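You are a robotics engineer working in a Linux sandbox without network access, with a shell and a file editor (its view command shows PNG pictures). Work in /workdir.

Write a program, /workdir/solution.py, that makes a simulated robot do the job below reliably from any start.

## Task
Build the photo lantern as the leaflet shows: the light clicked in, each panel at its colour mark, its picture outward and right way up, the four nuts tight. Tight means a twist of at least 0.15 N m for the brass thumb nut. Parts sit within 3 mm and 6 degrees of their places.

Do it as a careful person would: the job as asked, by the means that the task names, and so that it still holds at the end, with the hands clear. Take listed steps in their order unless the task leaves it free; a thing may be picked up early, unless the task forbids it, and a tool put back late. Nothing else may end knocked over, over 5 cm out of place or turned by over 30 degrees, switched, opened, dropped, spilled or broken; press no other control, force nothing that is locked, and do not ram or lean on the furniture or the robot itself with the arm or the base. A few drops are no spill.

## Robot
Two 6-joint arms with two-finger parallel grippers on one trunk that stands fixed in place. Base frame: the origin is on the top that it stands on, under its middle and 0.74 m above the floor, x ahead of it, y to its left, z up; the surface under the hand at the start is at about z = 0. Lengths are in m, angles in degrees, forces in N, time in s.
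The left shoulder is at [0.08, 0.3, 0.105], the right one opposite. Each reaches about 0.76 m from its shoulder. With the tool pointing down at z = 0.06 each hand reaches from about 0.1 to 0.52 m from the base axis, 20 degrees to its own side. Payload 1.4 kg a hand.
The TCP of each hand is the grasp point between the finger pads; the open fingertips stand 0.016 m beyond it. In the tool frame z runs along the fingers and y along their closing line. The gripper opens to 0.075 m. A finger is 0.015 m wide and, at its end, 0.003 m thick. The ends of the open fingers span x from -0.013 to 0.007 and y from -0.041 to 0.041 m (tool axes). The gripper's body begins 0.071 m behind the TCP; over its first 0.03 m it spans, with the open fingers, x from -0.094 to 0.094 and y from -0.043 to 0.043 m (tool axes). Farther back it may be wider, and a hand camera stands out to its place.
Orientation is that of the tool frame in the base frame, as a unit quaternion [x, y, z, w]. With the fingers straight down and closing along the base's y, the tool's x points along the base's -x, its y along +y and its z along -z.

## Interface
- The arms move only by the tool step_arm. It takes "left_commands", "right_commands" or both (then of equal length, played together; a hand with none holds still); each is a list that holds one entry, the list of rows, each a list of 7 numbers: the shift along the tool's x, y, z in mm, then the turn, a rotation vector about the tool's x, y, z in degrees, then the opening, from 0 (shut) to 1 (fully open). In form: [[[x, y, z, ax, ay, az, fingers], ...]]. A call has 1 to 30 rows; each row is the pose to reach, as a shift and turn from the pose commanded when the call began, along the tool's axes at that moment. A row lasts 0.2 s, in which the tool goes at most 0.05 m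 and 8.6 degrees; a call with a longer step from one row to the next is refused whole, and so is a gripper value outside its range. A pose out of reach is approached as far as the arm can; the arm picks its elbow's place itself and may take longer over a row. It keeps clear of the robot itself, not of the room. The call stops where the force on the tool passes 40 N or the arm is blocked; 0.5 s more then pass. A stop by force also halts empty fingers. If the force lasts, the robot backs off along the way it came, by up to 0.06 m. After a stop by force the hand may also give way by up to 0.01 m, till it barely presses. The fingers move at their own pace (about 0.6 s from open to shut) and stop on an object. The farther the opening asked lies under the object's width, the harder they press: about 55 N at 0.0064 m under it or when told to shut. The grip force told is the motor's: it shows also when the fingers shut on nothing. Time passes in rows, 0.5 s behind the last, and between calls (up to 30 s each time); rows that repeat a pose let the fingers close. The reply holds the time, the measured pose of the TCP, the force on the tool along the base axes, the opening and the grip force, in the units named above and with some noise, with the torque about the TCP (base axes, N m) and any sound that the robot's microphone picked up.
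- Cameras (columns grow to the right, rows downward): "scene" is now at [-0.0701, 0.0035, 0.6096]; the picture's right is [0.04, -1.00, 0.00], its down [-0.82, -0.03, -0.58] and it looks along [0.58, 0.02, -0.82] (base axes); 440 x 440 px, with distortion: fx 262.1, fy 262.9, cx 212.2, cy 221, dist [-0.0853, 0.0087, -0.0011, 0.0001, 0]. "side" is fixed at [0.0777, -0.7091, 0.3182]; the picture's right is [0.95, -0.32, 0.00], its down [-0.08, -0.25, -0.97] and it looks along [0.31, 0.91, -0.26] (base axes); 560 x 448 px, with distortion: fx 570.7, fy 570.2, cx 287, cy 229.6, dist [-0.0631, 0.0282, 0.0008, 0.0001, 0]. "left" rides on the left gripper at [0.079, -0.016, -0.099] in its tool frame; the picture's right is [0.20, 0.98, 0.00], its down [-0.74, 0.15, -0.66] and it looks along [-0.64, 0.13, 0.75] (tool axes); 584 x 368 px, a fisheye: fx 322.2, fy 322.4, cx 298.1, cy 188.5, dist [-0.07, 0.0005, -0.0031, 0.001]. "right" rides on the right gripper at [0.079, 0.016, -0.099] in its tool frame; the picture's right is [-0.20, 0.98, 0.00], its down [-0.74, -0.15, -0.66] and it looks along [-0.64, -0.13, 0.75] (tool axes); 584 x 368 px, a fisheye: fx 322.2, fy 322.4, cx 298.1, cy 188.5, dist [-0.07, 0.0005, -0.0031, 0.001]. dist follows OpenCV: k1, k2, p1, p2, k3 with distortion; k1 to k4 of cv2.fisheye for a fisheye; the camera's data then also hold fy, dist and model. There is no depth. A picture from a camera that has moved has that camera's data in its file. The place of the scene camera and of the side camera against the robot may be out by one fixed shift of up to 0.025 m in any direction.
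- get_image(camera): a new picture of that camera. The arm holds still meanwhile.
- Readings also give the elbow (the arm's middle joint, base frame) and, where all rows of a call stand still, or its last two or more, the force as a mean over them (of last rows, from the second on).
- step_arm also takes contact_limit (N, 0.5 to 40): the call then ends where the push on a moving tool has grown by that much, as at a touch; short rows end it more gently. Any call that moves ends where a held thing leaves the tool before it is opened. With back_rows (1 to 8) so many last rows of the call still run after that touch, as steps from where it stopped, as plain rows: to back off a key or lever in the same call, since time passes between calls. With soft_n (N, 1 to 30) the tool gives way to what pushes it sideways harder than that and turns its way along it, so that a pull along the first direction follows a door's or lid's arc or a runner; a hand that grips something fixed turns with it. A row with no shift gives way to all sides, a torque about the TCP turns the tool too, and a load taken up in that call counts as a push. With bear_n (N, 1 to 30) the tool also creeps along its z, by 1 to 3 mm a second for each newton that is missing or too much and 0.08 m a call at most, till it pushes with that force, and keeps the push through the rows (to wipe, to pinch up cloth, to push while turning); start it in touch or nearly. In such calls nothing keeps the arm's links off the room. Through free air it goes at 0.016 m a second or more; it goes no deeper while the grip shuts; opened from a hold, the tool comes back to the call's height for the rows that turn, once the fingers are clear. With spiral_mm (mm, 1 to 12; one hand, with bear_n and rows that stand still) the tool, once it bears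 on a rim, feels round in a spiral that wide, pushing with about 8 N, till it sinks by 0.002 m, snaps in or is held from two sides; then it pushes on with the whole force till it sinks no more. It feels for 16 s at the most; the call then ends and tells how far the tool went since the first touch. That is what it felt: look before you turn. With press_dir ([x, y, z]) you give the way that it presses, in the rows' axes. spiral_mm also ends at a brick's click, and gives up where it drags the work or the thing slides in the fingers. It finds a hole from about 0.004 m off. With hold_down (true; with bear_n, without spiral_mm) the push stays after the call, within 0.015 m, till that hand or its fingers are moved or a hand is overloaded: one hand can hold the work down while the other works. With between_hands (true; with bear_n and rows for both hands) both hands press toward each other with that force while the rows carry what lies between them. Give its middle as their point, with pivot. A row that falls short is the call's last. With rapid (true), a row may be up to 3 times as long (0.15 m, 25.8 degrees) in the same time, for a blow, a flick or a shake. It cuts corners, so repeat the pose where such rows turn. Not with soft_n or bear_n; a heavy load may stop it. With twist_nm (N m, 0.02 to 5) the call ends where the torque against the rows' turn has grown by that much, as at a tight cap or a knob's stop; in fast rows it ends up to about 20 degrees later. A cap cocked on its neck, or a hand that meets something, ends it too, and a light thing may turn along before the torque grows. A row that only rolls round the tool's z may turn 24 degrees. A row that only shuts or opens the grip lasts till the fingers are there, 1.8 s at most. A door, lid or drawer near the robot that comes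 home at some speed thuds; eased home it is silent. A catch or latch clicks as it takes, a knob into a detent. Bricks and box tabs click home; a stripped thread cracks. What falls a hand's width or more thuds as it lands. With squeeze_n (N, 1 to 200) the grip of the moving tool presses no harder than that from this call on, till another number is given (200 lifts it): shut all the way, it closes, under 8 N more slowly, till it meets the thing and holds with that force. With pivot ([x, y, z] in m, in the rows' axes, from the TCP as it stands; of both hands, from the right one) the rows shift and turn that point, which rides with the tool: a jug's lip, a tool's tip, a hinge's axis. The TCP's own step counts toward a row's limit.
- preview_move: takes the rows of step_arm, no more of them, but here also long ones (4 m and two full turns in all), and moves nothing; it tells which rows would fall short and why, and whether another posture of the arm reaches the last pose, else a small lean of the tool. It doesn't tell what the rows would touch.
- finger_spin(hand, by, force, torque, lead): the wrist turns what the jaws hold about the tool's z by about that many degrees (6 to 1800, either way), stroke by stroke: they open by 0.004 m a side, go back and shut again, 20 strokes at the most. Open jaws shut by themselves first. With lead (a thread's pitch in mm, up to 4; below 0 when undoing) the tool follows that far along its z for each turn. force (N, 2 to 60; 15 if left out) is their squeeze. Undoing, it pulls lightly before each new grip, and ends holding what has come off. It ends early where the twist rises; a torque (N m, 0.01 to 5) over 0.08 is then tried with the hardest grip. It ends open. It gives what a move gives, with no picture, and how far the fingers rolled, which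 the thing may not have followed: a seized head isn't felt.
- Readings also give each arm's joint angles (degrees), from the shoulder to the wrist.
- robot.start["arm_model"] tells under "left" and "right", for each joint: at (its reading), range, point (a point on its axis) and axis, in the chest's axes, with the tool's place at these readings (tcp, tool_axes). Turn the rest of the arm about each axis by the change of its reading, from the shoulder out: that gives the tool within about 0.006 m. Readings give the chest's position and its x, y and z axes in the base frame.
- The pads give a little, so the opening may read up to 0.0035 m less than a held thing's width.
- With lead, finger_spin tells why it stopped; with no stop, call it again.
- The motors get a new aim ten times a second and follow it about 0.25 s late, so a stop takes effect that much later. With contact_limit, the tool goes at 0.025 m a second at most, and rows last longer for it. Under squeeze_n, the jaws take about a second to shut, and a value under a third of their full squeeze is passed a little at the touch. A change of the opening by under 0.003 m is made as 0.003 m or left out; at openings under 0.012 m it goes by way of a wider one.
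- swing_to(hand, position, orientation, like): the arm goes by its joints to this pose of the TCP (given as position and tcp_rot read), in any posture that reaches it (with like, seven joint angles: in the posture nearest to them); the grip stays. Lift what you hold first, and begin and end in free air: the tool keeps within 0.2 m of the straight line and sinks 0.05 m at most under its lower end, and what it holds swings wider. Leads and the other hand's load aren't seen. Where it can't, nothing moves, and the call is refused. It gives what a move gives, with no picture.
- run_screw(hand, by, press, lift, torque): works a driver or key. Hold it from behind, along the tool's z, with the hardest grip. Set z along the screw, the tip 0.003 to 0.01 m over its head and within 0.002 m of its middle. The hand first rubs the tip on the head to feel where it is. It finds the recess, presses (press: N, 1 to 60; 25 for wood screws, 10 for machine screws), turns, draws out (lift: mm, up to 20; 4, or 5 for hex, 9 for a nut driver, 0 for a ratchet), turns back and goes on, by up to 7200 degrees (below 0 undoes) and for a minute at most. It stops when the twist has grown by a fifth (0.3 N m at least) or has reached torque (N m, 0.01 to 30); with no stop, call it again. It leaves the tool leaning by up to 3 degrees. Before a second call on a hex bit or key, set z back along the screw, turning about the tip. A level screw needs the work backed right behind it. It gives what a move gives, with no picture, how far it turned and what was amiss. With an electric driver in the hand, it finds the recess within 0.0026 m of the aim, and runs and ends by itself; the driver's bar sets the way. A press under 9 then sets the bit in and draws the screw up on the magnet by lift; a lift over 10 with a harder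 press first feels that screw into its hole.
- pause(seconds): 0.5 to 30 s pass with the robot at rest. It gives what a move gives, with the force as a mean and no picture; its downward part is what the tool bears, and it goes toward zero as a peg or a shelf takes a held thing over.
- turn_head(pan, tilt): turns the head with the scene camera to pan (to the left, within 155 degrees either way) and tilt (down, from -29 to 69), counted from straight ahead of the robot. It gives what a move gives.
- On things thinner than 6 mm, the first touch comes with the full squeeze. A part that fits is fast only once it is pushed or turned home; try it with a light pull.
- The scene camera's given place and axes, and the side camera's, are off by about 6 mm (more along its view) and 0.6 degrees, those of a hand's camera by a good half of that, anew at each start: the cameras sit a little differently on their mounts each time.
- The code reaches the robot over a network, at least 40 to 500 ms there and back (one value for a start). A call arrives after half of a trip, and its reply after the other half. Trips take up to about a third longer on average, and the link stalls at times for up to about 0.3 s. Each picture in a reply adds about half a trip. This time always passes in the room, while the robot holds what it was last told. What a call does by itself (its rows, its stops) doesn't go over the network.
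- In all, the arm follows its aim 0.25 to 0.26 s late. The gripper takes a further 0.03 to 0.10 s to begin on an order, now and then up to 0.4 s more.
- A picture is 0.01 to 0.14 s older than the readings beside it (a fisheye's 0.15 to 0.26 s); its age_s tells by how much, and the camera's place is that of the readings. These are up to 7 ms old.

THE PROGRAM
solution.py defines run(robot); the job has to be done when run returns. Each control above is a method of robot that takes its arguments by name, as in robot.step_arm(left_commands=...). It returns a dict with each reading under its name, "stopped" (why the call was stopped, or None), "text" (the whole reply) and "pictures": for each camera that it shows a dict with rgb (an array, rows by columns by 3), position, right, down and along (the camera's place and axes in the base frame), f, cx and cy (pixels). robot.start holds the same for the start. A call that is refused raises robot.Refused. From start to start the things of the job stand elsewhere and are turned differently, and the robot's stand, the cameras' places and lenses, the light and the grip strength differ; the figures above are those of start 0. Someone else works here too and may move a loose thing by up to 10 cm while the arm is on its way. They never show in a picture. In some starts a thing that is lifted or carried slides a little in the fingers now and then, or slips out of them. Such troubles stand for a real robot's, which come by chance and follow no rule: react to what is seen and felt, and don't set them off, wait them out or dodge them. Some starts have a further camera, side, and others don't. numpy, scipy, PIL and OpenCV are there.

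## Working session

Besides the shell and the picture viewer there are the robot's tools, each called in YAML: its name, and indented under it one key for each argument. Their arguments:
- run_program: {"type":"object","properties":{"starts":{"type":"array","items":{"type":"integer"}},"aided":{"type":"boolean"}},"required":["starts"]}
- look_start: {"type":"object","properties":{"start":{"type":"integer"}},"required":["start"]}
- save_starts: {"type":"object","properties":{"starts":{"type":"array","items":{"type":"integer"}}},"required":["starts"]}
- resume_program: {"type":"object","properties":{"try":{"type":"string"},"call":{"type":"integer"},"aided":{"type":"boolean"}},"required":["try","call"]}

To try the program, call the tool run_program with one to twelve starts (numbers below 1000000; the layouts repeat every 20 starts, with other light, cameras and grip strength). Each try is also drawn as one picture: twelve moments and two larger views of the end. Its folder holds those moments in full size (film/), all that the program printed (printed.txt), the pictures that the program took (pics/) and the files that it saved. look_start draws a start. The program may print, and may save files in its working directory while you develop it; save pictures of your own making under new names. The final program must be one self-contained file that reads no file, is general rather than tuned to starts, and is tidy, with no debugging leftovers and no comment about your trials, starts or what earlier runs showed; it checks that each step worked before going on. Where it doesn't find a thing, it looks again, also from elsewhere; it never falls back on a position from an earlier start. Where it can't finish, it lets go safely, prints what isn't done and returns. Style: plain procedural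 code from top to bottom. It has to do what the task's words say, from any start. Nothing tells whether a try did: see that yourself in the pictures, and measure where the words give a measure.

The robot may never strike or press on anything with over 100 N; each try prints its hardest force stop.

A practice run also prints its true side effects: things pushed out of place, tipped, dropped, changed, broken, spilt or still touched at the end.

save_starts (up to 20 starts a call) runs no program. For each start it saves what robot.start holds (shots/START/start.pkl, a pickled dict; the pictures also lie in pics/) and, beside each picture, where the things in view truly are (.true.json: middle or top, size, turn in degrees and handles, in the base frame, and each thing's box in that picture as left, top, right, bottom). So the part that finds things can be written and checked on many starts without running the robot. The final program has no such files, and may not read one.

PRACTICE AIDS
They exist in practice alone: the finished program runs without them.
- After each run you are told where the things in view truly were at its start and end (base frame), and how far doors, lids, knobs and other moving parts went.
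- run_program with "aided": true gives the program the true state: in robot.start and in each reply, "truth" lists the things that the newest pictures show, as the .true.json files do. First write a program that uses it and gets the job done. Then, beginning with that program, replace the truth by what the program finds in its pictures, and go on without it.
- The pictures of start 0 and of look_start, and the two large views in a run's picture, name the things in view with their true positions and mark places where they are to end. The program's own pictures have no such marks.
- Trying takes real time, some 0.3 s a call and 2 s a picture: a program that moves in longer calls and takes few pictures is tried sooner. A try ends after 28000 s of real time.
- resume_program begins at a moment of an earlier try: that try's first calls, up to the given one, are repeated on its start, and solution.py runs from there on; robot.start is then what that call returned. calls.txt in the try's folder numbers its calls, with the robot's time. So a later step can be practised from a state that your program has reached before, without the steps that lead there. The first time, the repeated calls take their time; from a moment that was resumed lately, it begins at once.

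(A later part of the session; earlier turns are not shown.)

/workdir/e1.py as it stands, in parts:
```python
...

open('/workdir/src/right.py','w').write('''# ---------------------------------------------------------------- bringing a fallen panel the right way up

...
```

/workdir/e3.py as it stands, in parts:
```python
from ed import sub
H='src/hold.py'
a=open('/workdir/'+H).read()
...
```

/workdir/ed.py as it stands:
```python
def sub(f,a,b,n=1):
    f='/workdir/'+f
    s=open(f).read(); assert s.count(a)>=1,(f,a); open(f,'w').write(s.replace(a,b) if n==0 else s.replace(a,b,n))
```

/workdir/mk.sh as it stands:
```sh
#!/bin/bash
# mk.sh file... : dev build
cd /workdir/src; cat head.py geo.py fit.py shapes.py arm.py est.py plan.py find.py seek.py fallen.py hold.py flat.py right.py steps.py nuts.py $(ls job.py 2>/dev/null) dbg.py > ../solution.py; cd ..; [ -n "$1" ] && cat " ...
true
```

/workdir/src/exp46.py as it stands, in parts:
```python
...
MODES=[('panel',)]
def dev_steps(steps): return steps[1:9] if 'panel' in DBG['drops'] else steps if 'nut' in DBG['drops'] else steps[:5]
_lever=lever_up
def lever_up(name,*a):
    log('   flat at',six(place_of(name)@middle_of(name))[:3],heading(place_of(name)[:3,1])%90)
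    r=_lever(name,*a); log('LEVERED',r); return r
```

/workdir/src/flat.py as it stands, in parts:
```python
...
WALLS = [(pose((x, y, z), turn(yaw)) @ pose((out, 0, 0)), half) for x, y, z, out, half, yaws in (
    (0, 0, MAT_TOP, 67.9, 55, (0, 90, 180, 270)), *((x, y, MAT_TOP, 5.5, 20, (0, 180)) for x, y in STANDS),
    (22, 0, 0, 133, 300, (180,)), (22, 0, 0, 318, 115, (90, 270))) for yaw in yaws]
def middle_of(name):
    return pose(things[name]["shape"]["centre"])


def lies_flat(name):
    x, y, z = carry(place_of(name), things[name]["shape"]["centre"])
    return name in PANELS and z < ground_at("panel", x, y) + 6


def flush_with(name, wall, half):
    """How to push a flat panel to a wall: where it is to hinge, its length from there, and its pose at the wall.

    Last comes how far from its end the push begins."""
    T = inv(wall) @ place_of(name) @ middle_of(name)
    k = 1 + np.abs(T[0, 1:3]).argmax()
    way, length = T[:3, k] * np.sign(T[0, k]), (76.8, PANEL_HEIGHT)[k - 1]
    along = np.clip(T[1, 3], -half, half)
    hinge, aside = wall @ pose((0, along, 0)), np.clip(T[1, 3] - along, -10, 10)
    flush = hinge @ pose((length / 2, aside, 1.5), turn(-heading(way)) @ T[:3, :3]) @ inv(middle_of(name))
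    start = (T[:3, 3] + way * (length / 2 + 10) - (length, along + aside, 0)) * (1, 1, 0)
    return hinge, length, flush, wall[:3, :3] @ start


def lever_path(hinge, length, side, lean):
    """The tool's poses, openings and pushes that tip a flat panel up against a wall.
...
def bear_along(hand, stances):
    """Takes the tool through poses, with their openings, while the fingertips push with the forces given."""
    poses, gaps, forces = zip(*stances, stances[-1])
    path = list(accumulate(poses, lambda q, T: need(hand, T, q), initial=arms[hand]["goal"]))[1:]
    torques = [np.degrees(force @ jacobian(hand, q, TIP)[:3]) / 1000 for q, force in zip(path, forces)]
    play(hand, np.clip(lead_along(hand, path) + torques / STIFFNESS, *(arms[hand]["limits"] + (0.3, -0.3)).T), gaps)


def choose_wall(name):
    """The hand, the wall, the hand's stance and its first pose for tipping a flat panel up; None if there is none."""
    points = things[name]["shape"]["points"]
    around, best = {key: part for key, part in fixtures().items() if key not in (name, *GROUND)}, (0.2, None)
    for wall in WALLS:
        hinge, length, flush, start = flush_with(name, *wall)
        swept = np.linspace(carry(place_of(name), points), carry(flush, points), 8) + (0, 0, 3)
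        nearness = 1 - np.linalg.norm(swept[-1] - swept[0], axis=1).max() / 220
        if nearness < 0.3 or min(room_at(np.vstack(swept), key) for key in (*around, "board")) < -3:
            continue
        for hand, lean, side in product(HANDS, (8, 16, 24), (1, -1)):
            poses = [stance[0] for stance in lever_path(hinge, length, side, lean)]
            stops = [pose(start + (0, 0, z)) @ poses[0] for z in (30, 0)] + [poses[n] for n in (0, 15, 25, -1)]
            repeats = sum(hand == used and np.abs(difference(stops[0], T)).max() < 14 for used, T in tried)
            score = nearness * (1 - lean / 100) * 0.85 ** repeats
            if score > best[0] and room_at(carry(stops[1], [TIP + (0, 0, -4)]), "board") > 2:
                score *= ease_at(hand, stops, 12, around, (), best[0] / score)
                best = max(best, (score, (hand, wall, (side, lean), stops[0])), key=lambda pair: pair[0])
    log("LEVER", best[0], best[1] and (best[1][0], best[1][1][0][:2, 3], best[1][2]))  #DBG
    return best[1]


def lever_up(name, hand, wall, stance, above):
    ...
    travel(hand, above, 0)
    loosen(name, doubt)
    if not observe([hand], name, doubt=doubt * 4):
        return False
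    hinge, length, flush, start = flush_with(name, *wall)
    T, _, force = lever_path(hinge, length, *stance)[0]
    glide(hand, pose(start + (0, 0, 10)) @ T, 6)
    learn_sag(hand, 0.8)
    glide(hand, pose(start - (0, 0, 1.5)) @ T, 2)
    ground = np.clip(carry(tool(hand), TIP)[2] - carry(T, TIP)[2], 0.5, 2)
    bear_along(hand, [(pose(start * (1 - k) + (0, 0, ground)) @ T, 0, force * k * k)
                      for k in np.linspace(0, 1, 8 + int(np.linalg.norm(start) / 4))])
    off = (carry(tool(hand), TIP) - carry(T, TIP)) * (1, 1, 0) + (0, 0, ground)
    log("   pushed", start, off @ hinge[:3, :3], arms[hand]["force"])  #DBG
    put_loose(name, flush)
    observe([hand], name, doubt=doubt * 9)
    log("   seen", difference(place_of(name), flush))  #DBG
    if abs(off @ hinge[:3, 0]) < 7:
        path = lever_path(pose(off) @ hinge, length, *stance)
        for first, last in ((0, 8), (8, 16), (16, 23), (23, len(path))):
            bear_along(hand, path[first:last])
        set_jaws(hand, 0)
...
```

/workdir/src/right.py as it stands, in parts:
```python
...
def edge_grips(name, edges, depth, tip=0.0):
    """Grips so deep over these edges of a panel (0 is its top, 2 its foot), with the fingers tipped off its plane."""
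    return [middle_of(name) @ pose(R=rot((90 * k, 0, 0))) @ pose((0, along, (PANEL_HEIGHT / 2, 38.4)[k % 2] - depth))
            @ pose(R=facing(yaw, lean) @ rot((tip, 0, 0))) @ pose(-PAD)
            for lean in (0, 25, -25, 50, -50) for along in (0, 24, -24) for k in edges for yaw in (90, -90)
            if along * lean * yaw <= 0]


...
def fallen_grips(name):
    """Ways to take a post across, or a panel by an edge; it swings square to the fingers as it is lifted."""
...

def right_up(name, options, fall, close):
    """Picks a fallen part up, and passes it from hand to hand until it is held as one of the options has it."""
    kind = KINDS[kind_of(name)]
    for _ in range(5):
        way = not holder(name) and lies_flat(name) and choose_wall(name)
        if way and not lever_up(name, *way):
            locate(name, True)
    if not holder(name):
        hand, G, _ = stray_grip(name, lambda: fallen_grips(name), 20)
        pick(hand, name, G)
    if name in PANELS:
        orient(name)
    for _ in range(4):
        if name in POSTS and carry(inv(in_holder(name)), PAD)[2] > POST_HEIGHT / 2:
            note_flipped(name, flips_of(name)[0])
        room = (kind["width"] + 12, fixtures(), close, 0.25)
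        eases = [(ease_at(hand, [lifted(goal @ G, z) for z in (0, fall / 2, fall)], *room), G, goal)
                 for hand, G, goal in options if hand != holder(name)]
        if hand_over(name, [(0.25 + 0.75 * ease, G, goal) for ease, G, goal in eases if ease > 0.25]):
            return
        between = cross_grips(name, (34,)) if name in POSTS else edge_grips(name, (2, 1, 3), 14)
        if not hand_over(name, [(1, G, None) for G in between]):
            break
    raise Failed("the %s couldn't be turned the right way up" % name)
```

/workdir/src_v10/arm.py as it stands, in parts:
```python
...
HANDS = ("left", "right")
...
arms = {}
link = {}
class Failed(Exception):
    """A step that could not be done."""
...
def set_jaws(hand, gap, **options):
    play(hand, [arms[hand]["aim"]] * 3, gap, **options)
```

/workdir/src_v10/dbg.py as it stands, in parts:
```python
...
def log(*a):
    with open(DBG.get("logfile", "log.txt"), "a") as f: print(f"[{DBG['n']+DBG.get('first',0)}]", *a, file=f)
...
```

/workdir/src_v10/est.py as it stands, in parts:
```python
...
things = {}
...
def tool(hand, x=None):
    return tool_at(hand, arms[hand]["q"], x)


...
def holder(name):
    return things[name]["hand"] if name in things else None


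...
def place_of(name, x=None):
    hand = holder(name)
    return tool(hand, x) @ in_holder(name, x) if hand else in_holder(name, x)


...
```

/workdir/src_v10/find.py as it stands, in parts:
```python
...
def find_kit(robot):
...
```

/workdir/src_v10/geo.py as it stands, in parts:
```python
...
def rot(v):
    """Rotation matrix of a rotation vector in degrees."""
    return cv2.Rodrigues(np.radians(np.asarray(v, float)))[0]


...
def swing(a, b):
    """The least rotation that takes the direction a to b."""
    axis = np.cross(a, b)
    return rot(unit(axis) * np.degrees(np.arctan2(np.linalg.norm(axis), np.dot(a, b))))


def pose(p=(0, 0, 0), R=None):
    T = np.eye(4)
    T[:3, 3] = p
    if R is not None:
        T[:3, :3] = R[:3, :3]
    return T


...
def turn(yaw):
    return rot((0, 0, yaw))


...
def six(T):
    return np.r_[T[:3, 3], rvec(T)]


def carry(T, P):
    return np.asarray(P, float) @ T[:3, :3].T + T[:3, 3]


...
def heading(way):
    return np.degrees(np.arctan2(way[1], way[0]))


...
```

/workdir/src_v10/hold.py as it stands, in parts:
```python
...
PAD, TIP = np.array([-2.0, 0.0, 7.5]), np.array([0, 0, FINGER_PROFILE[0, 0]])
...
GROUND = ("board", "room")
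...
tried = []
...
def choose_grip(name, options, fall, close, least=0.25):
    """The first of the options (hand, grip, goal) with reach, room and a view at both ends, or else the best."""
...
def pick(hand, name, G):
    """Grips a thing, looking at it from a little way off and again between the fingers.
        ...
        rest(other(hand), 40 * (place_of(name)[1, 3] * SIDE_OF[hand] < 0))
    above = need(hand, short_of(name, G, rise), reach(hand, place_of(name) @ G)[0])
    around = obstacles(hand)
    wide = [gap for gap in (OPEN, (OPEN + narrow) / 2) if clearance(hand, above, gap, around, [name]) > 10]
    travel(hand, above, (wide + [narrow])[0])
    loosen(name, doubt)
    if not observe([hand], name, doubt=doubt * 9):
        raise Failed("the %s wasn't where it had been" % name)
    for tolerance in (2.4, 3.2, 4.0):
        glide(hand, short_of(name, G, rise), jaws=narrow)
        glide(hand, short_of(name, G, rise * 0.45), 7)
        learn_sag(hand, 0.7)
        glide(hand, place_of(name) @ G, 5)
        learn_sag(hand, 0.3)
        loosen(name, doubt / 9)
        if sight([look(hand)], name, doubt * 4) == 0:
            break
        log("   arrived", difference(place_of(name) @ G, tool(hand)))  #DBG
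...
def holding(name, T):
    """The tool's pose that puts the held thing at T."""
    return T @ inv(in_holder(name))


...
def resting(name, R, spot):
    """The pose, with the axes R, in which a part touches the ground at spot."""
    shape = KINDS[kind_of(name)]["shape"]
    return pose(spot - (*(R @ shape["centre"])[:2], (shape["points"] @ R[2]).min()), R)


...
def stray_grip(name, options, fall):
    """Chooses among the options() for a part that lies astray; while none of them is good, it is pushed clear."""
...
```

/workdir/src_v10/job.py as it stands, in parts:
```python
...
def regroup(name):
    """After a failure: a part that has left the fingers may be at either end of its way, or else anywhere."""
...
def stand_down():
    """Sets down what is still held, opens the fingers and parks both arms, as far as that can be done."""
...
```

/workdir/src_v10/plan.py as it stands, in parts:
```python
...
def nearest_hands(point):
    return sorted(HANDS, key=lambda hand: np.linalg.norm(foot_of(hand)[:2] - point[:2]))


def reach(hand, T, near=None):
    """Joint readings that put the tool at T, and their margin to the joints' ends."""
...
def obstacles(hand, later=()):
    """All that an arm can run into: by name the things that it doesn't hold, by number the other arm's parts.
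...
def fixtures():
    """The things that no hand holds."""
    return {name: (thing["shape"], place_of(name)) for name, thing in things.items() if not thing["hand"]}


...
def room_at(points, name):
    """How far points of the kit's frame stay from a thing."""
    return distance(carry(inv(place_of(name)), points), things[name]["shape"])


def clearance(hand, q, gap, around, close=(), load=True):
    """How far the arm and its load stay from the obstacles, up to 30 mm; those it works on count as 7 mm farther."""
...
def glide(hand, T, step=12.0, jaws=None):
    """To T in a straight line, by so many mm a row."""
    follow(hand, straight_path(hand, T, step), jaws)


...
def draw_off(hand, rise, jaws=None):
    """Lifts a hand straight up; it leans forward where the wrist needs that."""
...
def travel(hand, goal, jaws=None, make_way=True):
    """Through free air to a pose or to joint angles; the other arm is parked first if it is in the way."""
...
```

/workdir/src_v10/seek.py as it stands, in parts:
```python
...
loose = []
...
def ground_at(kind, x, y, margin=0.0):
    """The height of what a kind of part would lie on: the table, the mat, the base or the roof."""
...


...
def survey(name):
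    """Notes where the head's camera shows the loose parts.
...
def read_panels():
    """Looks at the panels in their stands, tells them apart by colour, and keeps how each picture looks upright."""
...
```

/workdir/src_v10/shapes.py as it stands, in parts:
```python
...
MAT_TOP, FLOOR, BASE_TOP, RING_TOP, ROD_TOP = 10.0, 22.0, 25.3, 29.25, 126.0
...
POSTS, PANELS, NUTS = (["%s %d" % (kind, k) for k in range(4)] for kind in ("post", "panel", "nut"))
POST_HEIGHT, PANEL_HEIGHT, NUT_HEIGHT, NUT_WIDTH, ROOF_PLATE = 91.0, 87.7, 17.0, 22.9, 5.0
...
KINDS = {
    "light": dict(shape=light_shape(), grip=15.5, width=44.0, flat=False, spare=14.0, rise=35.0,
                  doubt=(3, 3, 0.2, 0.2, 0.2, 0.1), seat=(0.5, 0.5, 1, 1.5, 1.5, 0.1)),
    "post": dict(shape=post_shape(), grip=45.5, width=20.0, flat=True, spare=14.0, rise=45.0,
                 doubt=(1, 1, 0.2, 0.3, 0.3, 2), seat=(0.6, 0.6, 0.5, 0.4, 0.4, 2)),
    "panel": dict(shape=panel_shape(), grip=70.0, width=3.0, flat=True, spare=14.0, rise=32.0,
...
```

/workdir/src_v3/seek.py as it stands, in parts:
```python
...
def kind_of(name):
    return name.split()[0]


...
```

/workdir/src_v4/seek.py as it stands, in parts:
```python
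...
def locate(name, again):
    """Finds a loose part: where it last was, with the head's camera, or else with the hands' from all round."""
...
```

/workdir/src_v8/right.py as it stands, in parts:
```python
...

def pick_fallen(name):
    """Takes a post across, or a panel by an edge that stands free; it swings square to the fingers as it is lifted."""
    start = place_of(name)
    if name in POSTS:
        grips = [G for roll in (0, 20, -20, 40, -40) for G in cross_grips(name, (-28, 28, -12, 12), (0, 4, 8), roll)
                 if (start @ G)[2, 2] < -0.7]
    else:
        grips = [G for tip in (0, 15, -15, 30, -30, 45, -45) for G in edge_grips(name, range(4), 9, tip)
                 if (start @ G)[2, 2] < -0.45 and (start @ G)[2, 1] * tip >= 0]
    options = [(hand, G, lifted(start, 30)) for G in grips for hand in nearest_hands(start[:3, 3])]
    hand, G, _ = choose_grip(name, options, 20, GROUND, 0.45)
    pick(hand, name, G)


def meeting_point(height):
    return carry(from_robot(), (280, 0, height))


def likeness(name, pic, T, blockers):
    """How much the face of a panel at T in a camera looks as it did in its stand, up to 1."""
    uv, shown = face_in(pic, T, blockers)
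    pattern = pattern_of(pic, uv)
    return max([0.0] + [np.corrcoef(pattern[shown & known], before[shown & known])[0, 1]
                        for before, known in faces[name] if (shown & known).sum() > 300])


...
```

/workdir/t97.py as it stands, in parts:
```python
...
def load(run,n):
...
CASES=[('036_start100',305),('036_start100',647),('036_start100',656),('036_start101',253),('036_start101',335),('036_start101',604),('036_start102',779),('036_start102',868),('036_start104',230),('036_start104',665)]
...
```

View /workdir/view/a.png

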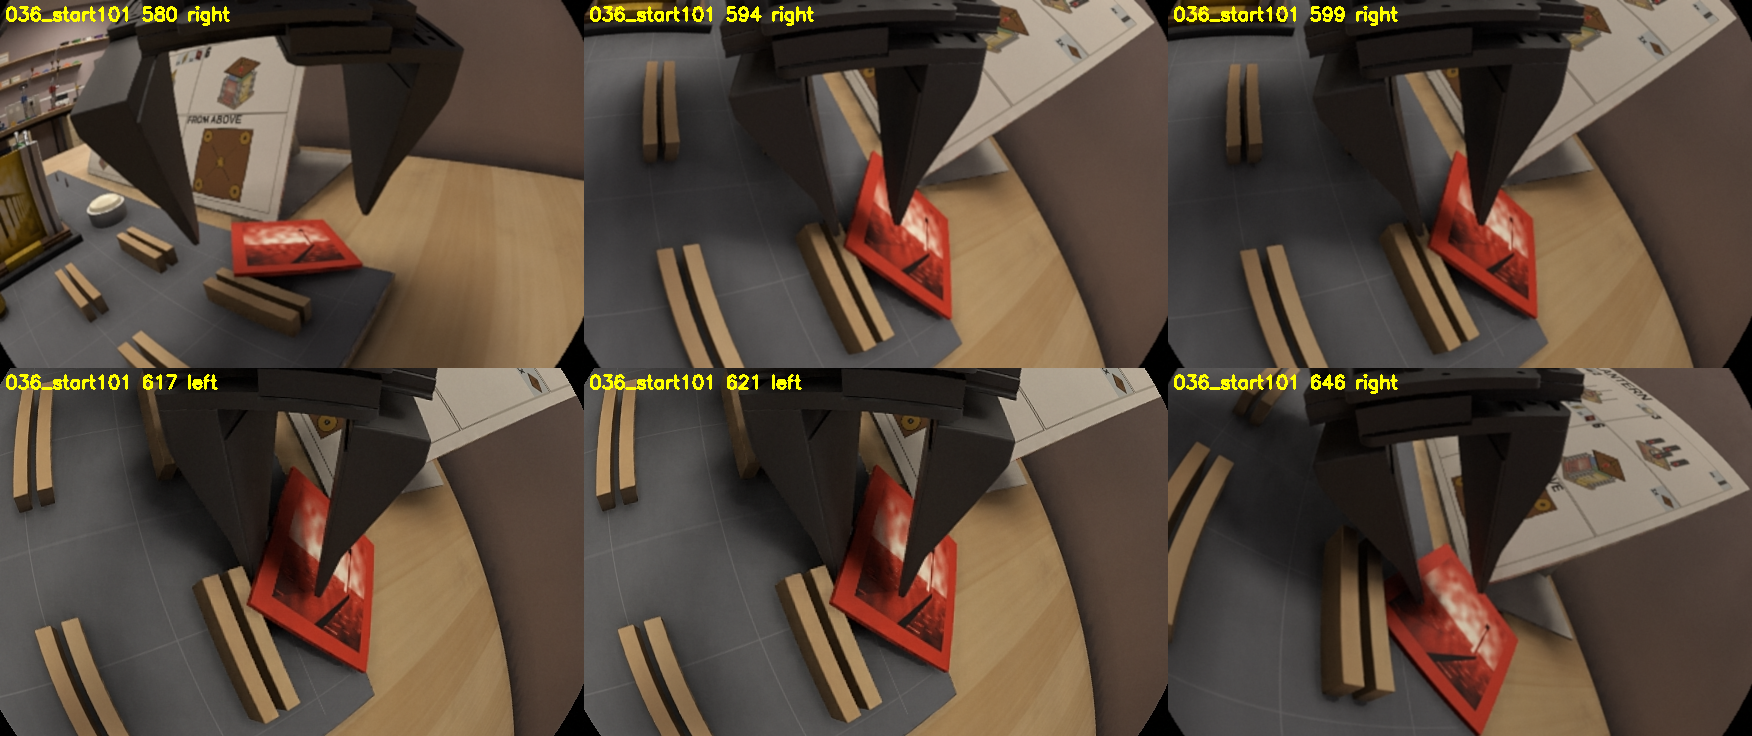

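```bash
cd /workdir && cat > t99.py <<'E'
from t97 import *
name,s=load('036_start101',253)
around={key: part for key, part in fixtures().items() if key not in (name, *GROUND)}
wall=WALLS[1]; hinge,length,flush,start=flush_with(name,*wall)
for hand,lean,side in product(HANDS,(-8,0,8,16,24,32),(1,-1)):
    poses=[st[0] for st in lever_path(hinge,length,side,lean)]
    stops=[pose(start+(0,0,z))@poses[0] for z in (30,0)]+[poses[n] for n in (0,15,25,-1)]
    r=[reach(hand,T) for T in stops]
    print(hand,lean,side,[round(m) for q,m in r],[round(clearance(hand,q,12,around,(),False)) for q,m in r] if min(m for q,m in r)>-3 else '')
print(arms['left']['limits'].T)
E
OMP_NUM_THREADS=1 python3 t99.py
```

```text
left -8 1 [-30, -30, -23, -24, -28, -18] 
left -8 -1 [28, 36, 37, 29, 32, 32] [18, -2, 23, 30, 29, 30]
left 0 1 [-36, -36, -28, -32, -44, -27] 
left 0 -1 [32, 35, 42, 35, 33, 39] [12, -2, 23, 30, 25, 30]
left 8 1 [-42, -42, -34, -41, -60, -35] 
left 8 -1 [35, 30, 37, 41, 30, 44] [1, -10, 23, 30, 20, 30]
left 16 1 [-46, -46, -39, -48, -73, -43] 
left 16 -1 [32, 26, 32, 39, 24, 38] [-9, -12, 23, 30, 21, 28]
left 24 1 [-50, -50, -43, -55, -84, -50] 
left 24 -1 [28, 21, 27, 34, 18, 34] [-13, -13, 23, 30, 20, 27]
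left 32 1 [-53, -53, -47, -61, -92, -57] 
left 32 -1 [24, 17, 22, 30, 13, 29] [-14, -14, 23, 30, 24, 27]
right -8 1 [-180, -180, -180, -180, -180, -180] 
right -8 -1 [-180, -180, -180, -180, -180, -180] 
right 0 1 [-180, -180, -180, -180, -180, -180] 
right 0 -1 [-180, -180, -180, -180, -180, -180] 
right 8 1 [-180, -180, -180, -180, -180, -180] 
right 8 -1 [-180, -180, -180, -180, -180, -180] 
right 16 1 [-180, -180, -180, -180, -180, -180] 
right 16 -1 [-180, -180, -180, -180, -180, -180] 
right 24 1 [-180, -180, -180, -180, -180, -180] 
right 24 -1 [-180, -180, -180, -180, -180, -180] 
right 32 1 [-180, -180, -180, -180, -180, -180] 
right 32 -1 [-180, -180, -180, -180, -180, -180] 
[[-148.  -88.    2.  -88.    2. -118.]
 [ 173.  118.  175.   88.  178.  118.]]
```

```bash
cd /workdir && cp -r src src_v11 && python3 - <<'E'
from ed import sub
sub('src/flat.py','''def lies_flat(name):
    x, y, z = carry(place_of(name), things[name]["shape"]["centre"])
    return name in PANELS and z < ground_at("panel", x, y) + 6
''','''def lies_low(name, height):
    """Whether it is a panel that lies with its middle less than so high over the ground."""
    x, y, z = carry(place_of(name), things[name]["shape"]["centre"])
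    return name in PANELS and z < ground_at("panel", x, y) + height
''')
sub('src/flat.py','''    way, length = T[:3, k] * np.sign(T[0, k]), (76.8, PANEL_HEIGHT)[k - 1]
''','''    R = swing(T[:3, 0] * np.sign(T[2, 0]), (0, 0, 1)) @ T[:3, :3]
    way, length = R[:, k] * np.sign(R[0, k]), (76.8, PANEL_HEIGHT)[k - 1]
''')
sub('src/flat.py','''turn(-heading(way)) @ T[:3, :3]) @ inv''','''turn(-heading(way)) @ R) @ inv''')
sub('src/flat.py','''        nearness = 1 - np.linalg.norm(swept[-1] - swept[0], axis=1).max() / 220
        if nearness < 0.3 or min(room_at(np.vstack(swept), key) for key in (*around, "board")) < -3:
            continue
''','''        hit = [key for key in (*around, "board") if room_at(np.vstack(swept), key) < -3]
        nearness = (1 - np.linalg.norm(swept[-1] - swept[0], axis=1).max() / 240) * 0.7 ** len(hit)
        if nearness < 0.25 or not set(hit) <= set(NUTS):
            continue
''')
sub('src/flat.py','''    glide(hand, pose(start - (0, 0, 1.5)) @ T, 2)
    ground = np.clip(carry(tool(hand), TIP)[2] - carry(T, TIP)[2], 0.5, 2)
    bear_along(hand, [(pose(start * (1 - k) + (0, 0, ground)) @ T, 0, force * k * k)
                      for k in np.linspace(0, 1, 8 + int(np.linalg.norm(start) / 4))])
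    off = (carry(tool(hand), TIP) - carry(T, TIP)) * (1, 1, 0) + (0, 0, ground)
''','''    glide(hand, pose(start) @ T, 2)
    bear_along(hand, [(pose(start * (1 - k)) @ T, 0, force * 1.2 * k * k - (0, 0, 2))
                      for k in (0, 0, *np.linspace(0, 1, 8 + int(np.linalg.norm(start) / 4)))])
    off = carry(tool(hand), TIP) - carry(T, TIP)
''')
sub('src/right.py','''def right_up(name, options, fall, close):
    """Picks a fallen part up, and passes it from hand to hand until it is held as one of the options has it."""
    kind = KINDS[kind_of(name)]
    for _ in range(5):
        way = not holder(name) and lies_flat(name) and choose_wall(name)
        if way and not lever_up(name, *way):
            locate(name, True)
    if not holder(name):
        hand, G, _ = stray_grip(name, lambda: fallen_grips(name), 20)
        pick(hand, name, G)
''','''def pick_fallen(name):
    """Picks a fallen part up; a panel that no finger gets under is tipped up against a wall."""
    for _ in range(4):
        way = lies_low(name, 6) and choose_wall(name)
        if not way:
            try:
                hand, G, _ = stray_grip(name, lambda: fallen_grips(name), 20)
            except Failed:
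                way = name in things and lies_low(name, 12) and choose_wall(name)
                if not way:
                    raise
            else:
                return pick(hand, name, G)
        if lever_up(name, *way):
            return
        locate(name, True)
    raise Failed("the %s couldn't be tipped up" % name)


def right_up(name, options, fall, close):
    """Picks a fallen part up, and passes it from hand to hand until it is held as one of the options has it."""
    kind = KINDS[kind_of(name)]
    if not holder(name):
        pick_fallen(name)
''')
sub('src/hold.py','''    for tolerance in (2.4, 3.2, 4.0):
''','''    for tolerance in (2.4, 3.2, 6.0 if name in PANELS and things[name].get("fallen") else 4.0):
''')
sub('src/exp46.py','''def dev_steps(steps): return steps[1:9]''','''def dev_steps(steps): loose.remove('light'); things.pop('light',None); return steps[1:9]''')
E
grep -n "light" src/seek.py src/steps.py src/find.py | head -20; ./mk.sh; cat > t100.py <<'E'
from t97 import *
for run,n in CASES+[('036_start102',258),('036_start102',755),('036_start102',872),('036_start104',465)]:
    try: name,s=load(run,n)
    except KeyError: continue
    T=place_of(name)@middle_of(name); t=time.time(); w=lies_low(name,12) and choose_wall(name)
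    print(run,n,T[:3,3].round(1),lies_low(name,6),lies_low(name,12),w and (w[0],w[1][0][:2,3],w[2]),round(time.time()-t,1))
E
OMP_NUM_THREADS=1 python3 t100.py
```

```text
src/seek.py:34:def light_score(red, green, blue):
src/seek.py:51:LOOKS = {"roof": (roof_score, 6, 90), "light": (light_score, 19, 40), "nut": (nut_score, 13, 21)}
src/seek.py:53:RESTS = {"roof": ((8, 19), (16, 27), (0, 28)), "light": ((180, 14), (90, 22), (45, 22), (12, 14)),
src/seek.py:182:    """Finds the light, the roof or a nut with the head's camera, or else with the hands' from all round.
src/seek.py:215:    light = np.log(sample(colours(pic), uv)[0, :, 0] + 0.01).reshape(39, 33)
src/seek.py:216:    return (cv2.GaussianBlur(light, (0, 0), 0.8) - cv2.GaussianBlur(light, (0, 0), 5)).ravel()
src/steps.py:31:def fit_light(name, goal):
src/steps.py:49:    log("light", difference(place_of("light"), on_base(goal)))  #DBG
src/steps.py:50:    click_light(hand, pose(on_base(goal, 25.5)[:3, 3], tool(hand)))
src/steps.py:53:def click_light(hand, top):
src/steps.py:54:    """Presses the top of the light with the shut fingers until it clicks."""
src/steps.py:75:        raise Failed("the light didn't click in")
src/find.py:5:    hue, saturation, light = cv2.split(cv2.cvtColor(pic["rgb"], cv2.COLOR_RGB2HSV).astype(int))
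src/find.py:10:    return {colour: (mask & (light > 25)).astype(np.float32) for colour, mask in masks.items()}
036_start100 305 [ -60.6 -158.8   11.3] True True ('right', array([  22., -152.]), (-1, 8)) 0.3
036_start100 647 [-30.8 126.7  17.1] False True None 0.1
036_start100 656 [-26.8 130.6  15.8] True True None 0.1
036_start101 253 [-35.5 150.1  11.3] True True None 0.1
036_start101 335 [ 102.4 -119.7   23.5] False False False 0.0
036_start101 604 [ 157.2 -238.4   14.2] True True None 0.2
036_start104 230 [ -26.4 -137.4   18. ] False True ('left', array([  22., -152.]), (1, 8)) 0.3
036_start104 665 [ -59.2 -222.4   11.3] True True ('right', array([  22., -260.]), (-1, 8)) 0.4
036_start102 258 [ -51.6 -208.4   11.3] True True ('left', array([  22., -260.]), (1, 8)) 0.4
036_start102 755 [ -40.8 -162.6   11.4] True True ('left', array([  22., -152.]), (1, 8)) 0.2
036_start102 872 [ -20.9 -119.8   11.3] True True None 0.0
036_start104 465 [ -20.3 -213.8   14.9] True True ('right', array([  22., -260.]), (-1, 8)) 0.1
```

```bash
cd /workdir && cat > t101.py <<'E'
from t97 import *
name,s=load('036_start102',872)
T=place_of(name)@middle_of(name); print(T.round(2),{k:place_of(k)[:2,3].round().tolist() for k in things if k in ('roof','light',*NUTS)})
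points=things[name]['shape']['points']; around={key: part for key, part in fixtures().items() if key not in (name, *GROUND)}
for wall in WALLS:
    hinge,length,flush,start=flush_with(name,*wall)
    swept=np.linspace(carry(place_of(name),points),carry(flush,points),8)+(0,0,3)
    nearness=1-np.linalg.norm(swept[-1]-swept[0],axis=1).max()/240
    if nearness<.4: continue
    rooms={key:round(room_at(np.vstack(swept),key),1) for key in (*around,'board')}
    print('   wall',wall[0][:2,3].round(),round(heading(wall[0][:3,0])),'near %.2f'%nearness,{k:float(v) for k,v in rooms.items() if v<0})
    if nearness>.8:
      for hand,lean,side in product(HANDS,(8,16,24),(1,-1)):
        poses=[st[0] for st in lever_path(hinge,length,side,lean)]
        stops=[pose(start+(0,0,z))@poses[0] for z in (30,0)]+[poses[n] for n in (0,15,25,-1)]
        r=[reach(hand,T) for T in stops]
        if min(m for q,m in r)>-3: print(hand,lean,side,[round(m) for q,m in r],[round(clearance(hand,q,12,around,(),False)) for q,m in r],room_at(carry(stops[1], [TIP + (0, 0, -4)]), "board"))
E
OMP_NUM_THREADS=1 python3 t101.py
```

```text
[[  -0.01    0.04   -1.    -20.86]
 [  -0.01   -1.     -0.04 -119.79]
 [  -1.      0.01    0.01   11.29]
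 [   0.      0.      0.      1.  ]] {'roof': [-86.0, 268.0], 'light': [0.0, 0.0], 'nut 0': [-60.0, -87.0], 'nut 1': [-70.0, -271.0], 'nut 2': [-141.0, -195.0], 'nut 3': [-155.0, -231.0]}
   wall [-68.   0.] 180 near 0.55 {'base': -5.5, 'nut 0': -2.8, 'board': -5.0}
   wall [ -0. -68.] -90 near 0.94 {'nut 0': -2.8, 'board': -5.0}
right 8 1 [39, 46, 45, 50, 43, 52] [21, 22, 24, 30, 24, 25] 5.1295983926915145
right 16 1 [46, 53, 52, 58, 36, 59] [30, 30, 30, 30, 23, 25] 5.741652357131688
right 24 1 [53, 49, 53, 52, 30, 53] [30, 30, 30, 30, 22, 23] 6.279273137552773
   wall [  88. -152.] 180 near 0.72 {'nut 0': -2.8, 'board': -5.0}
   wall [  33. -152.] 0 near 0.59 {'nut 0': -2.8, 'board': -5.7}
   wall [  22. -152.] 180 near 0.98 {'nut 0': -3.0, 'board': -5.0}
left 8 1 [29, 35, 35, 35, 41, 37] [27, 23, 21, 30, 30, 29] 5.162005138359936
left 16 1 [39, 46, 45, 46, 47, 48] [26, 19, 18, 30, 24, 24] 5.774082927509323
left 24 1 [50, 56, 56, 57, 52, 58] [25, 15, 15, 26, 22, 21] 6.311721038476325
right 8 -1 [39, 46, 46, 46, 41, 48] [5, -6, -7, 24, 17, 15] 5.161599792715988
right 16 -1 [47, 54, 53, 54, 38, 56] [14, 5, 4, 30, 27, 25] 5.773280125813313
right 24 -1 [51, 47, 48, 51, 31, 51] [25, 14, 15, 30, 30, 30] 6.310536406350092
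   wall [  22. -260.] 180 near 0.53 {'nut 0': -2.8, 'nut 1': -0.6, 'board': -5.0}
   wall [  88. -260.] 180 near 0.46 {'nut 0': -2.8, 'board': -5.0}
   wall [-111.    0.] 180 near 0.43 {'nut 0': -2.8, 'board': -5.0}
```

```bash
cd /workdir && python3 - <<'E'
from ed import sub
sub('src/flat.py','''    points = things[name]["shape"]["points"]
    around, best''','''    points = 0.9 * things[name]["shape"]["points"] + 0.1 * things[name]["shape"]["centre"]
    around, best''')
E
./mk.sh; OMP_NUM_THREADS=1 python3 t100.py | tail -8; OMP_NUM_THREADS=1 sed -e 's/lies_flat(name)/lies_low(name,6)/' -i t95.py; OMP_NUM_THREADS=1 timeout 500 python3 t95.py 0 1 | tail -17
```

```text
036_start101 335 [ 102.4 -119.7   23.5] False False False 0.0
036_start101 604 [ 157.2 -238.4   14.2] True True None 0.2
036_start104 230 [ -26.4 -137.4   18. ] False True ('left', array([  22., -152.]), (1, 8)) 0.3
036_start104 665 [ -59.2 -222.4   11.3] True True ('right', array([  22., -260.]), (-1, 8)) 0.4
036_start102 258 [ -51.6 -208.4   11.3] True True ('left', array([  22., -260.]), (1, 8)) 0.4
036_start102 755 [ -40.8 -162.6   11.4] True True ('left', array([  22., -152.]), (1, 8)) 0.2
036_start102 872 [ -20.9 -119.8   11.3] True True ('left', array([  22., -152.]), (1, 8)) 0.2
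036_start104 465 [ -20.3 -213.8   14.9] True True ('right', array([  22., -260.]), (-1, 8)) 0.2
-23 -112 90 True False ["LEVER 0.8740699316290998 ('left', array([  22., -152.]), (1, 8))"] 0 1
-40 -122 0 True False ["LEVER 0.8504247359968279 ('left', array([  22., -152.]), (1, 8))"] 0 1
-35 125 10 True False ["LEVER 0.3301462471826862 ('left', array([ 0. , 67.9]), (-1, 8))"] 0 0
-50 -140 30 True False ["LEVER 0.7171471718491037 ('left', array([  22., -152.]), (1, 8))"] 0 1
-40 -190 10 True False ["LEVER 0.8121769129824171 ('left', array([  22., -152.]), (1, 8))"] 0 1
-60 -170 50 True False ["LEVER 0.6204670160426152 ('left', array([  22., -152.]), (1, 8))"] 0 1
115 0 20 True None ['LEVER 0.2 None'] 6 0
0 130 40 True False ["LEVER 0.6140407272905742 ('left', array([ 0. , 67.9]), (-1, 8))"] 0 0
-70 -110 40 True None ['LEVER 0.2 None'] 10 0
-50 150 0 True None ['LEVER 0.2 None'] 0 0
-112 0 0 True False ["LEVER 0.3658976872542721 ('left', array([-67.9,   0. ]), (1, 24))"] 168 1
-165 0 10 True None ['LEVER 0.2 None'] 0 0
0 -375 30 True False ["LEVER 0.7490136733804984 ('right', array([  22., -318.]), (1, 8))"] 0 0
-70 100 45 True None ['LEVER 0.2 None'] 6 0
115 -75 0 True None ['LEVER 0.2 None'] 0 0
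-165 -160 0 True None ['LEVER 0.2 None'] 0 0
```

```bash
cd /workdir && python3 - <<'E'
from ed import sub
sub('src/flat.py','''            score = nearness * (1 - lean / 100) * 0.85 ** repeats
''','''            score = nearness * (1 - lean / 100) * 0.85 ** (repeats + nearest_hands(hinge[:3, 3]).index(hand))
''')
E
cat > src/exp47.py <<'E'
# lever tests
import sys
_lever=lever_up
def lever_up(name,*a):
    log('   flat at',six(place_of(name)@middle_of(name))[:3],heading(place_of(name)[:3,1])%90)
    r=_lever(name,*a); log('LEVERED',r); return r
def main(robot):
    rng=np.random.default_rng(int(robot.start['pictures']['scene']['rgb'].sum())%9973)
    find_kit(robot); loose.extend(['roof',*NUTS]); panels=read_panels()
    name=panels['yellow']
    link['before']=(survey(name)[0],place_of(name))
    hand,G,_=choose_grip(name,[(h,G,place_of(name)) for G in edge_grips(name,(0,),14) for h in ('right',)],20,GROUND); pick(hand,name,G)
    for cycle in range(5):
        hand=holder(name)
        for n in range(60):
            spot=np.array([rng.uniform(-60,-25),-rng.uniform(115,250),MAT_TOP+8])
            R=place_of(name)[:3,:3]; R=swing(tool(hand)[:3,2],(0,0,-1))@R
            R=turn(rng.uniform(-180,180))@rot((0,0,0))@R; R=rot(R[:,0]*0+np.cross(R[:,0],(0,0,1))*rng.choice([-35,35]))@R
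            T=resting(name,R,spot); q,m=reach(hand,holding(name,T))
            if m>3 and clearance(hand,q,20,obstacles(hand))>5:
                try: travel(hand,q); break
                except Failed: pass
        log('DROP',name,six(place_of(name)@middle_of(name)))
        set_jaws(hand,40); draw_off(hand,50); del things[name]; tried.clear()
        for attempt in range(3):
            try: locate(name,True); things[name]['fallen']=True; pick_fallen(name); break
            except Failed as e: log('FAILED',e); regroup(name)
        log('RESULT',bool(holder(name)))
        if not holder(name): break
    stand_down()
E
./mk.sh src/exp47.py; cat fk.sh; grep -n -A3 "^def holder" src/*.py; timeout 400 ./fk.sh 0 | tail -5; grep -E "DROP|RESULT|FAILED|Error|LEVER" /tmp/fk*/log.txt 2>/dev/null | head
```

```text
#!/bin/bash
# fk.sh layouts...: dry runs, two at a time
export OMP_NUM_THREADS=1
printf '%s\n' "$@" | xargs -P2 -I{} sh -c "(timeout 400 python3 /workdir/fake.py {} 1 | head -2 | tr '\n' ' '; grep -E 'FAILED|grip|sweep|stand' /tmp/f{}/log.txt | sed -E 's/^\[[0-9]+\] //; s/(\.[0-9]{2})[0-9]+/\1/g; s/fingers.*//; s/grip //; s/(sweep \w+) \[ *(\S+) +(\S+) *\] \[ *(\S+).*/\1 \3 \2..\4/; s/ +/ /g' | tr '\n' '|'; echo) > /tmp/o{}.txt 2>&1"
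for n in "$@"; do echo "== $n $(cat /tmp/o$n.txt)"; done
src/est.py:91:def holder(name):
src/est.py-92-    return things[name]["hand"] if name in things else None
src/est.py-93-
src/est.py-94-
== 0 time 324 calls 236  panel 1 1.0 right |panel 1 1.0 left |panel 1 1.0 left |panel 1 1.0 right |panel 1 1.0 left |panel 1 1.0 right |
```

```bash
cd /workdir && grep -E "DROP|RESULT|FAILED|Error|LEVER|FINISH|Trace" /tmp/f0/log.txt | cut -c1-140 | head -20
```

```text
[56] DROP panel 1 [ -45.3  -136.95   54.8     7.9   -34.44   25.28]
[88] RESULT True
[91] DROP panel 1 [ -36.47 -138.46   55.02   84.8  -122.47   26.77]
[123] RESULT True
[125] DROP panel 1 [ -40.24 -238.79   64.55   73.47  132.18  -50.47]
[155] RESULT True
[157] DROP panel 1 [ -57.81 -144.56   64.89  -48.95  129.33   -9.57]
[191] RESULT True
[193] DROP panel 1 [ -33.52 -205.28   54.64   37.64  140.81  -11.85]
[224] RESULT True
[236] FINISHED 324.20000000000033
```

run_program:
  starts: [102,106]
  aided: true

```text
start 102: the program ran to its end; ended at 1769 s after 1057 calls; force stops 1, the hardest at 40 N; side effects: none; picture: runs/037_start102/film.png
truly, at the start (base frame, m): lantern post middle [0.457, 0.23, 0.056], turned -90.0 degrees; red lantern panel middle [0.425, -0.18, 0.054], turned -90.0 degrees; lantern post middle [0.395, 0.23, 0.056], turned -90.0 degrees; yellow lantern panel middle [0.359, -0.072, 0.054], turned -90.0 degrees; lantern post middle [0.457, 0.3, 0.056], turned -90.0 degrees; green lantern panel middle [0.359, -0.18, 0.054], turned -90.0 degrees; lantern post middle [0.395, 0.3, 0.056], turned -90.0 degrees; blue lantern panel middle [0.425, -0.072, 0.054], turned -90.0 degrees; lantern roof middle [0.251, 0.352, 0.028], turned 65.0 degrees;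 lantern puck light middle [0.436, 0.077, 0.023], turned -170.0 degrees; brass thumb nut middle [0.272, -0.008, 0.019], turned -105.0 degrees; brass thumb nut middle [0.228, -0.11, 0.019], turned 38.0 degrees; brass thumb nut middle [0.178, -0.151, 0.009], turned -3.0 degrees; brass thumb nut middle [0.267, -0.204, 0.019], turned -90.0 degrees; lantern base middle [0.333, 0.08, 0.068], turned -90.0 degrees; lantern kit board middle [0.355, 0.08, 0.013], turned -90.0 degrees
truly, at the end (base frame, m): lantern post middle [0.458, 0.23, 0.056], turned -90.0 degrees; red lantern panel middle [0.428, -0.18, 0.054], turned -90.0 degrees; lantern post middle [0.396, 0.23, 0.056], turned -90.0 degrees; yellow lantern panel middle [0.265, -0.046, 0.012], turned -78.0 degrees; lantern post middle [0.457, 0.3, 0.056], turned -90.0 degrees; green lantern panel middle [0.362, -0.18, 0.054], turned -90.0 degrees; lantern post middle [0.395, 0.3, 0.056], turned -90.0 degrees; blue lantern panel middle [0.428, -0.072, 0.054], turned -90.0 degrees; lantern roof middle [0.251, 0.352, 0.028], turned 65.0 degrees; lantern puck light middle [0.437, 0.077, 0.023], turned -170.0 degrees; brass thumb nut middle [0.272, 0.001, 0.019], turned -100.0 degrees; brass thumb nut middle [0.199, -0.116, 0.011], turned 95.0 degrees; brass thumb nut middle [0.178, -0.151, 0.009], turned -3.0 degrees; brass thumb nut middle [0.268, -0.204, 0.019], turned -90.0 degrees; orange club t-shirt middle [0.315, -0.534, 0.033], its own corners (two of the hem, then the upper outer ends) [[0.249, -0.537, 0.002], [0.306, -0.539, 0.001], [0.343, -0.633, 0.001], [0.258, -0.456, 0.006]], the middle of its top edge [0.397, -0.54, 0.002], 20% lying open; lantern base middle [0.334, 0.08, 0.068], turned -90.0 degrees

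start 106: the program ran to its end; ended at 653 s after 383 calls; force stops 0; side effects: none; picture: runs/037_start106/film.png
truly, at the start (base frame, m): lantern post middle [0.457, 0.13, 0.056], turned -90.0 degrees; red lantern panel middle [0.425, -0.28, 0.054], turned -90.0 degrees; lantern post middle [0.395, 0.13, 0.056], turned -90.0 degrees; yellow lantern panel middle [0.359, -0.172, 0.054], turned -90.0 degrees; lantern post middle [0.457, 0.2, 0.056], turned -90.0 degrees; green lantern panel middle [0.359, -0.28, 0.054], turned -90.0 degrees; lantern post middle [0.395, 0.2, 0.056], turned -90.0 degrees; blue lantern panel middle [0.425, -0.172, 0.054], turned -90.0 degrees; lantern roof middle [0.265, 0.25, 0.028], turned 100.0 degrees; lantern puck light middle [0.461, -0.085, 0.023], turned 128.0 degrees; brass thumb nut middle [0.172, -0.154, 0.009], turned 88.0 degrees; brass thumb nut middle [0.267, -0.196, 0.019], turned -90.0 degrees; brass thumb nut middle [0.267, -0.25, 0.019], turned -90.0 degrees; brass thumb nut middle [0.247, -0.357, 0.011], turned -8.0 degrees; lantern kit board middle [0.355, -0.02, 0.013], turned -90.0 degrees; lantern base middle [0.333, -0.02, 0.068], turned -90.0 degrees
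truly, at the end (base frame, m): lantern post middle [0.457, 0.13, 0.056], turned -90.0 degrees; red lantern panel middle [0.425, -0.28, 0.054], turned -90.0 degrees; lantern post middle [0.395, 0.13, 0.056], turned -90.0 degrees; yellow lantern panel middle [0.297, -0.131, 0.022], turned -1.0 degrees; lantern post middle [0.457, 0.2, 0.056], turned -90.0 degrees; green lantern panel middle [0.359, -0.28, 0.054], turned -90.0 degrees; lantern post middle [0.395, 0.2, 0.056], turned -90.0 degrees; blue lantern panel middle [0.425, -0.172, 0.054], turned -90.0 degrees; lantern roof middle [0.265, 0.25, 0.028], turned 100.0 degrees; lantern puck light middle [0.461, -0.085, 0.023], turned 128.0 degrees; brass thumb nut middle [0.172, -0.154, 0.009], turned 88.0 degrees; brass thumb nut middle [0.277, -0.178, 0.02], turned 131.0 degrees; brass thumb nut middle [0.274, -0.263, 0.019], turned -96.0 degrees; brass thumb nut middle [0.247, -0.357, 0.011], turned -8.0 degrees; lantern base middle [0.333, -0.02, 0.068], turned -90.0 degrees; lantern kit board middle [0.355, -0.02, 0.013], turned -90.0 degrees
```

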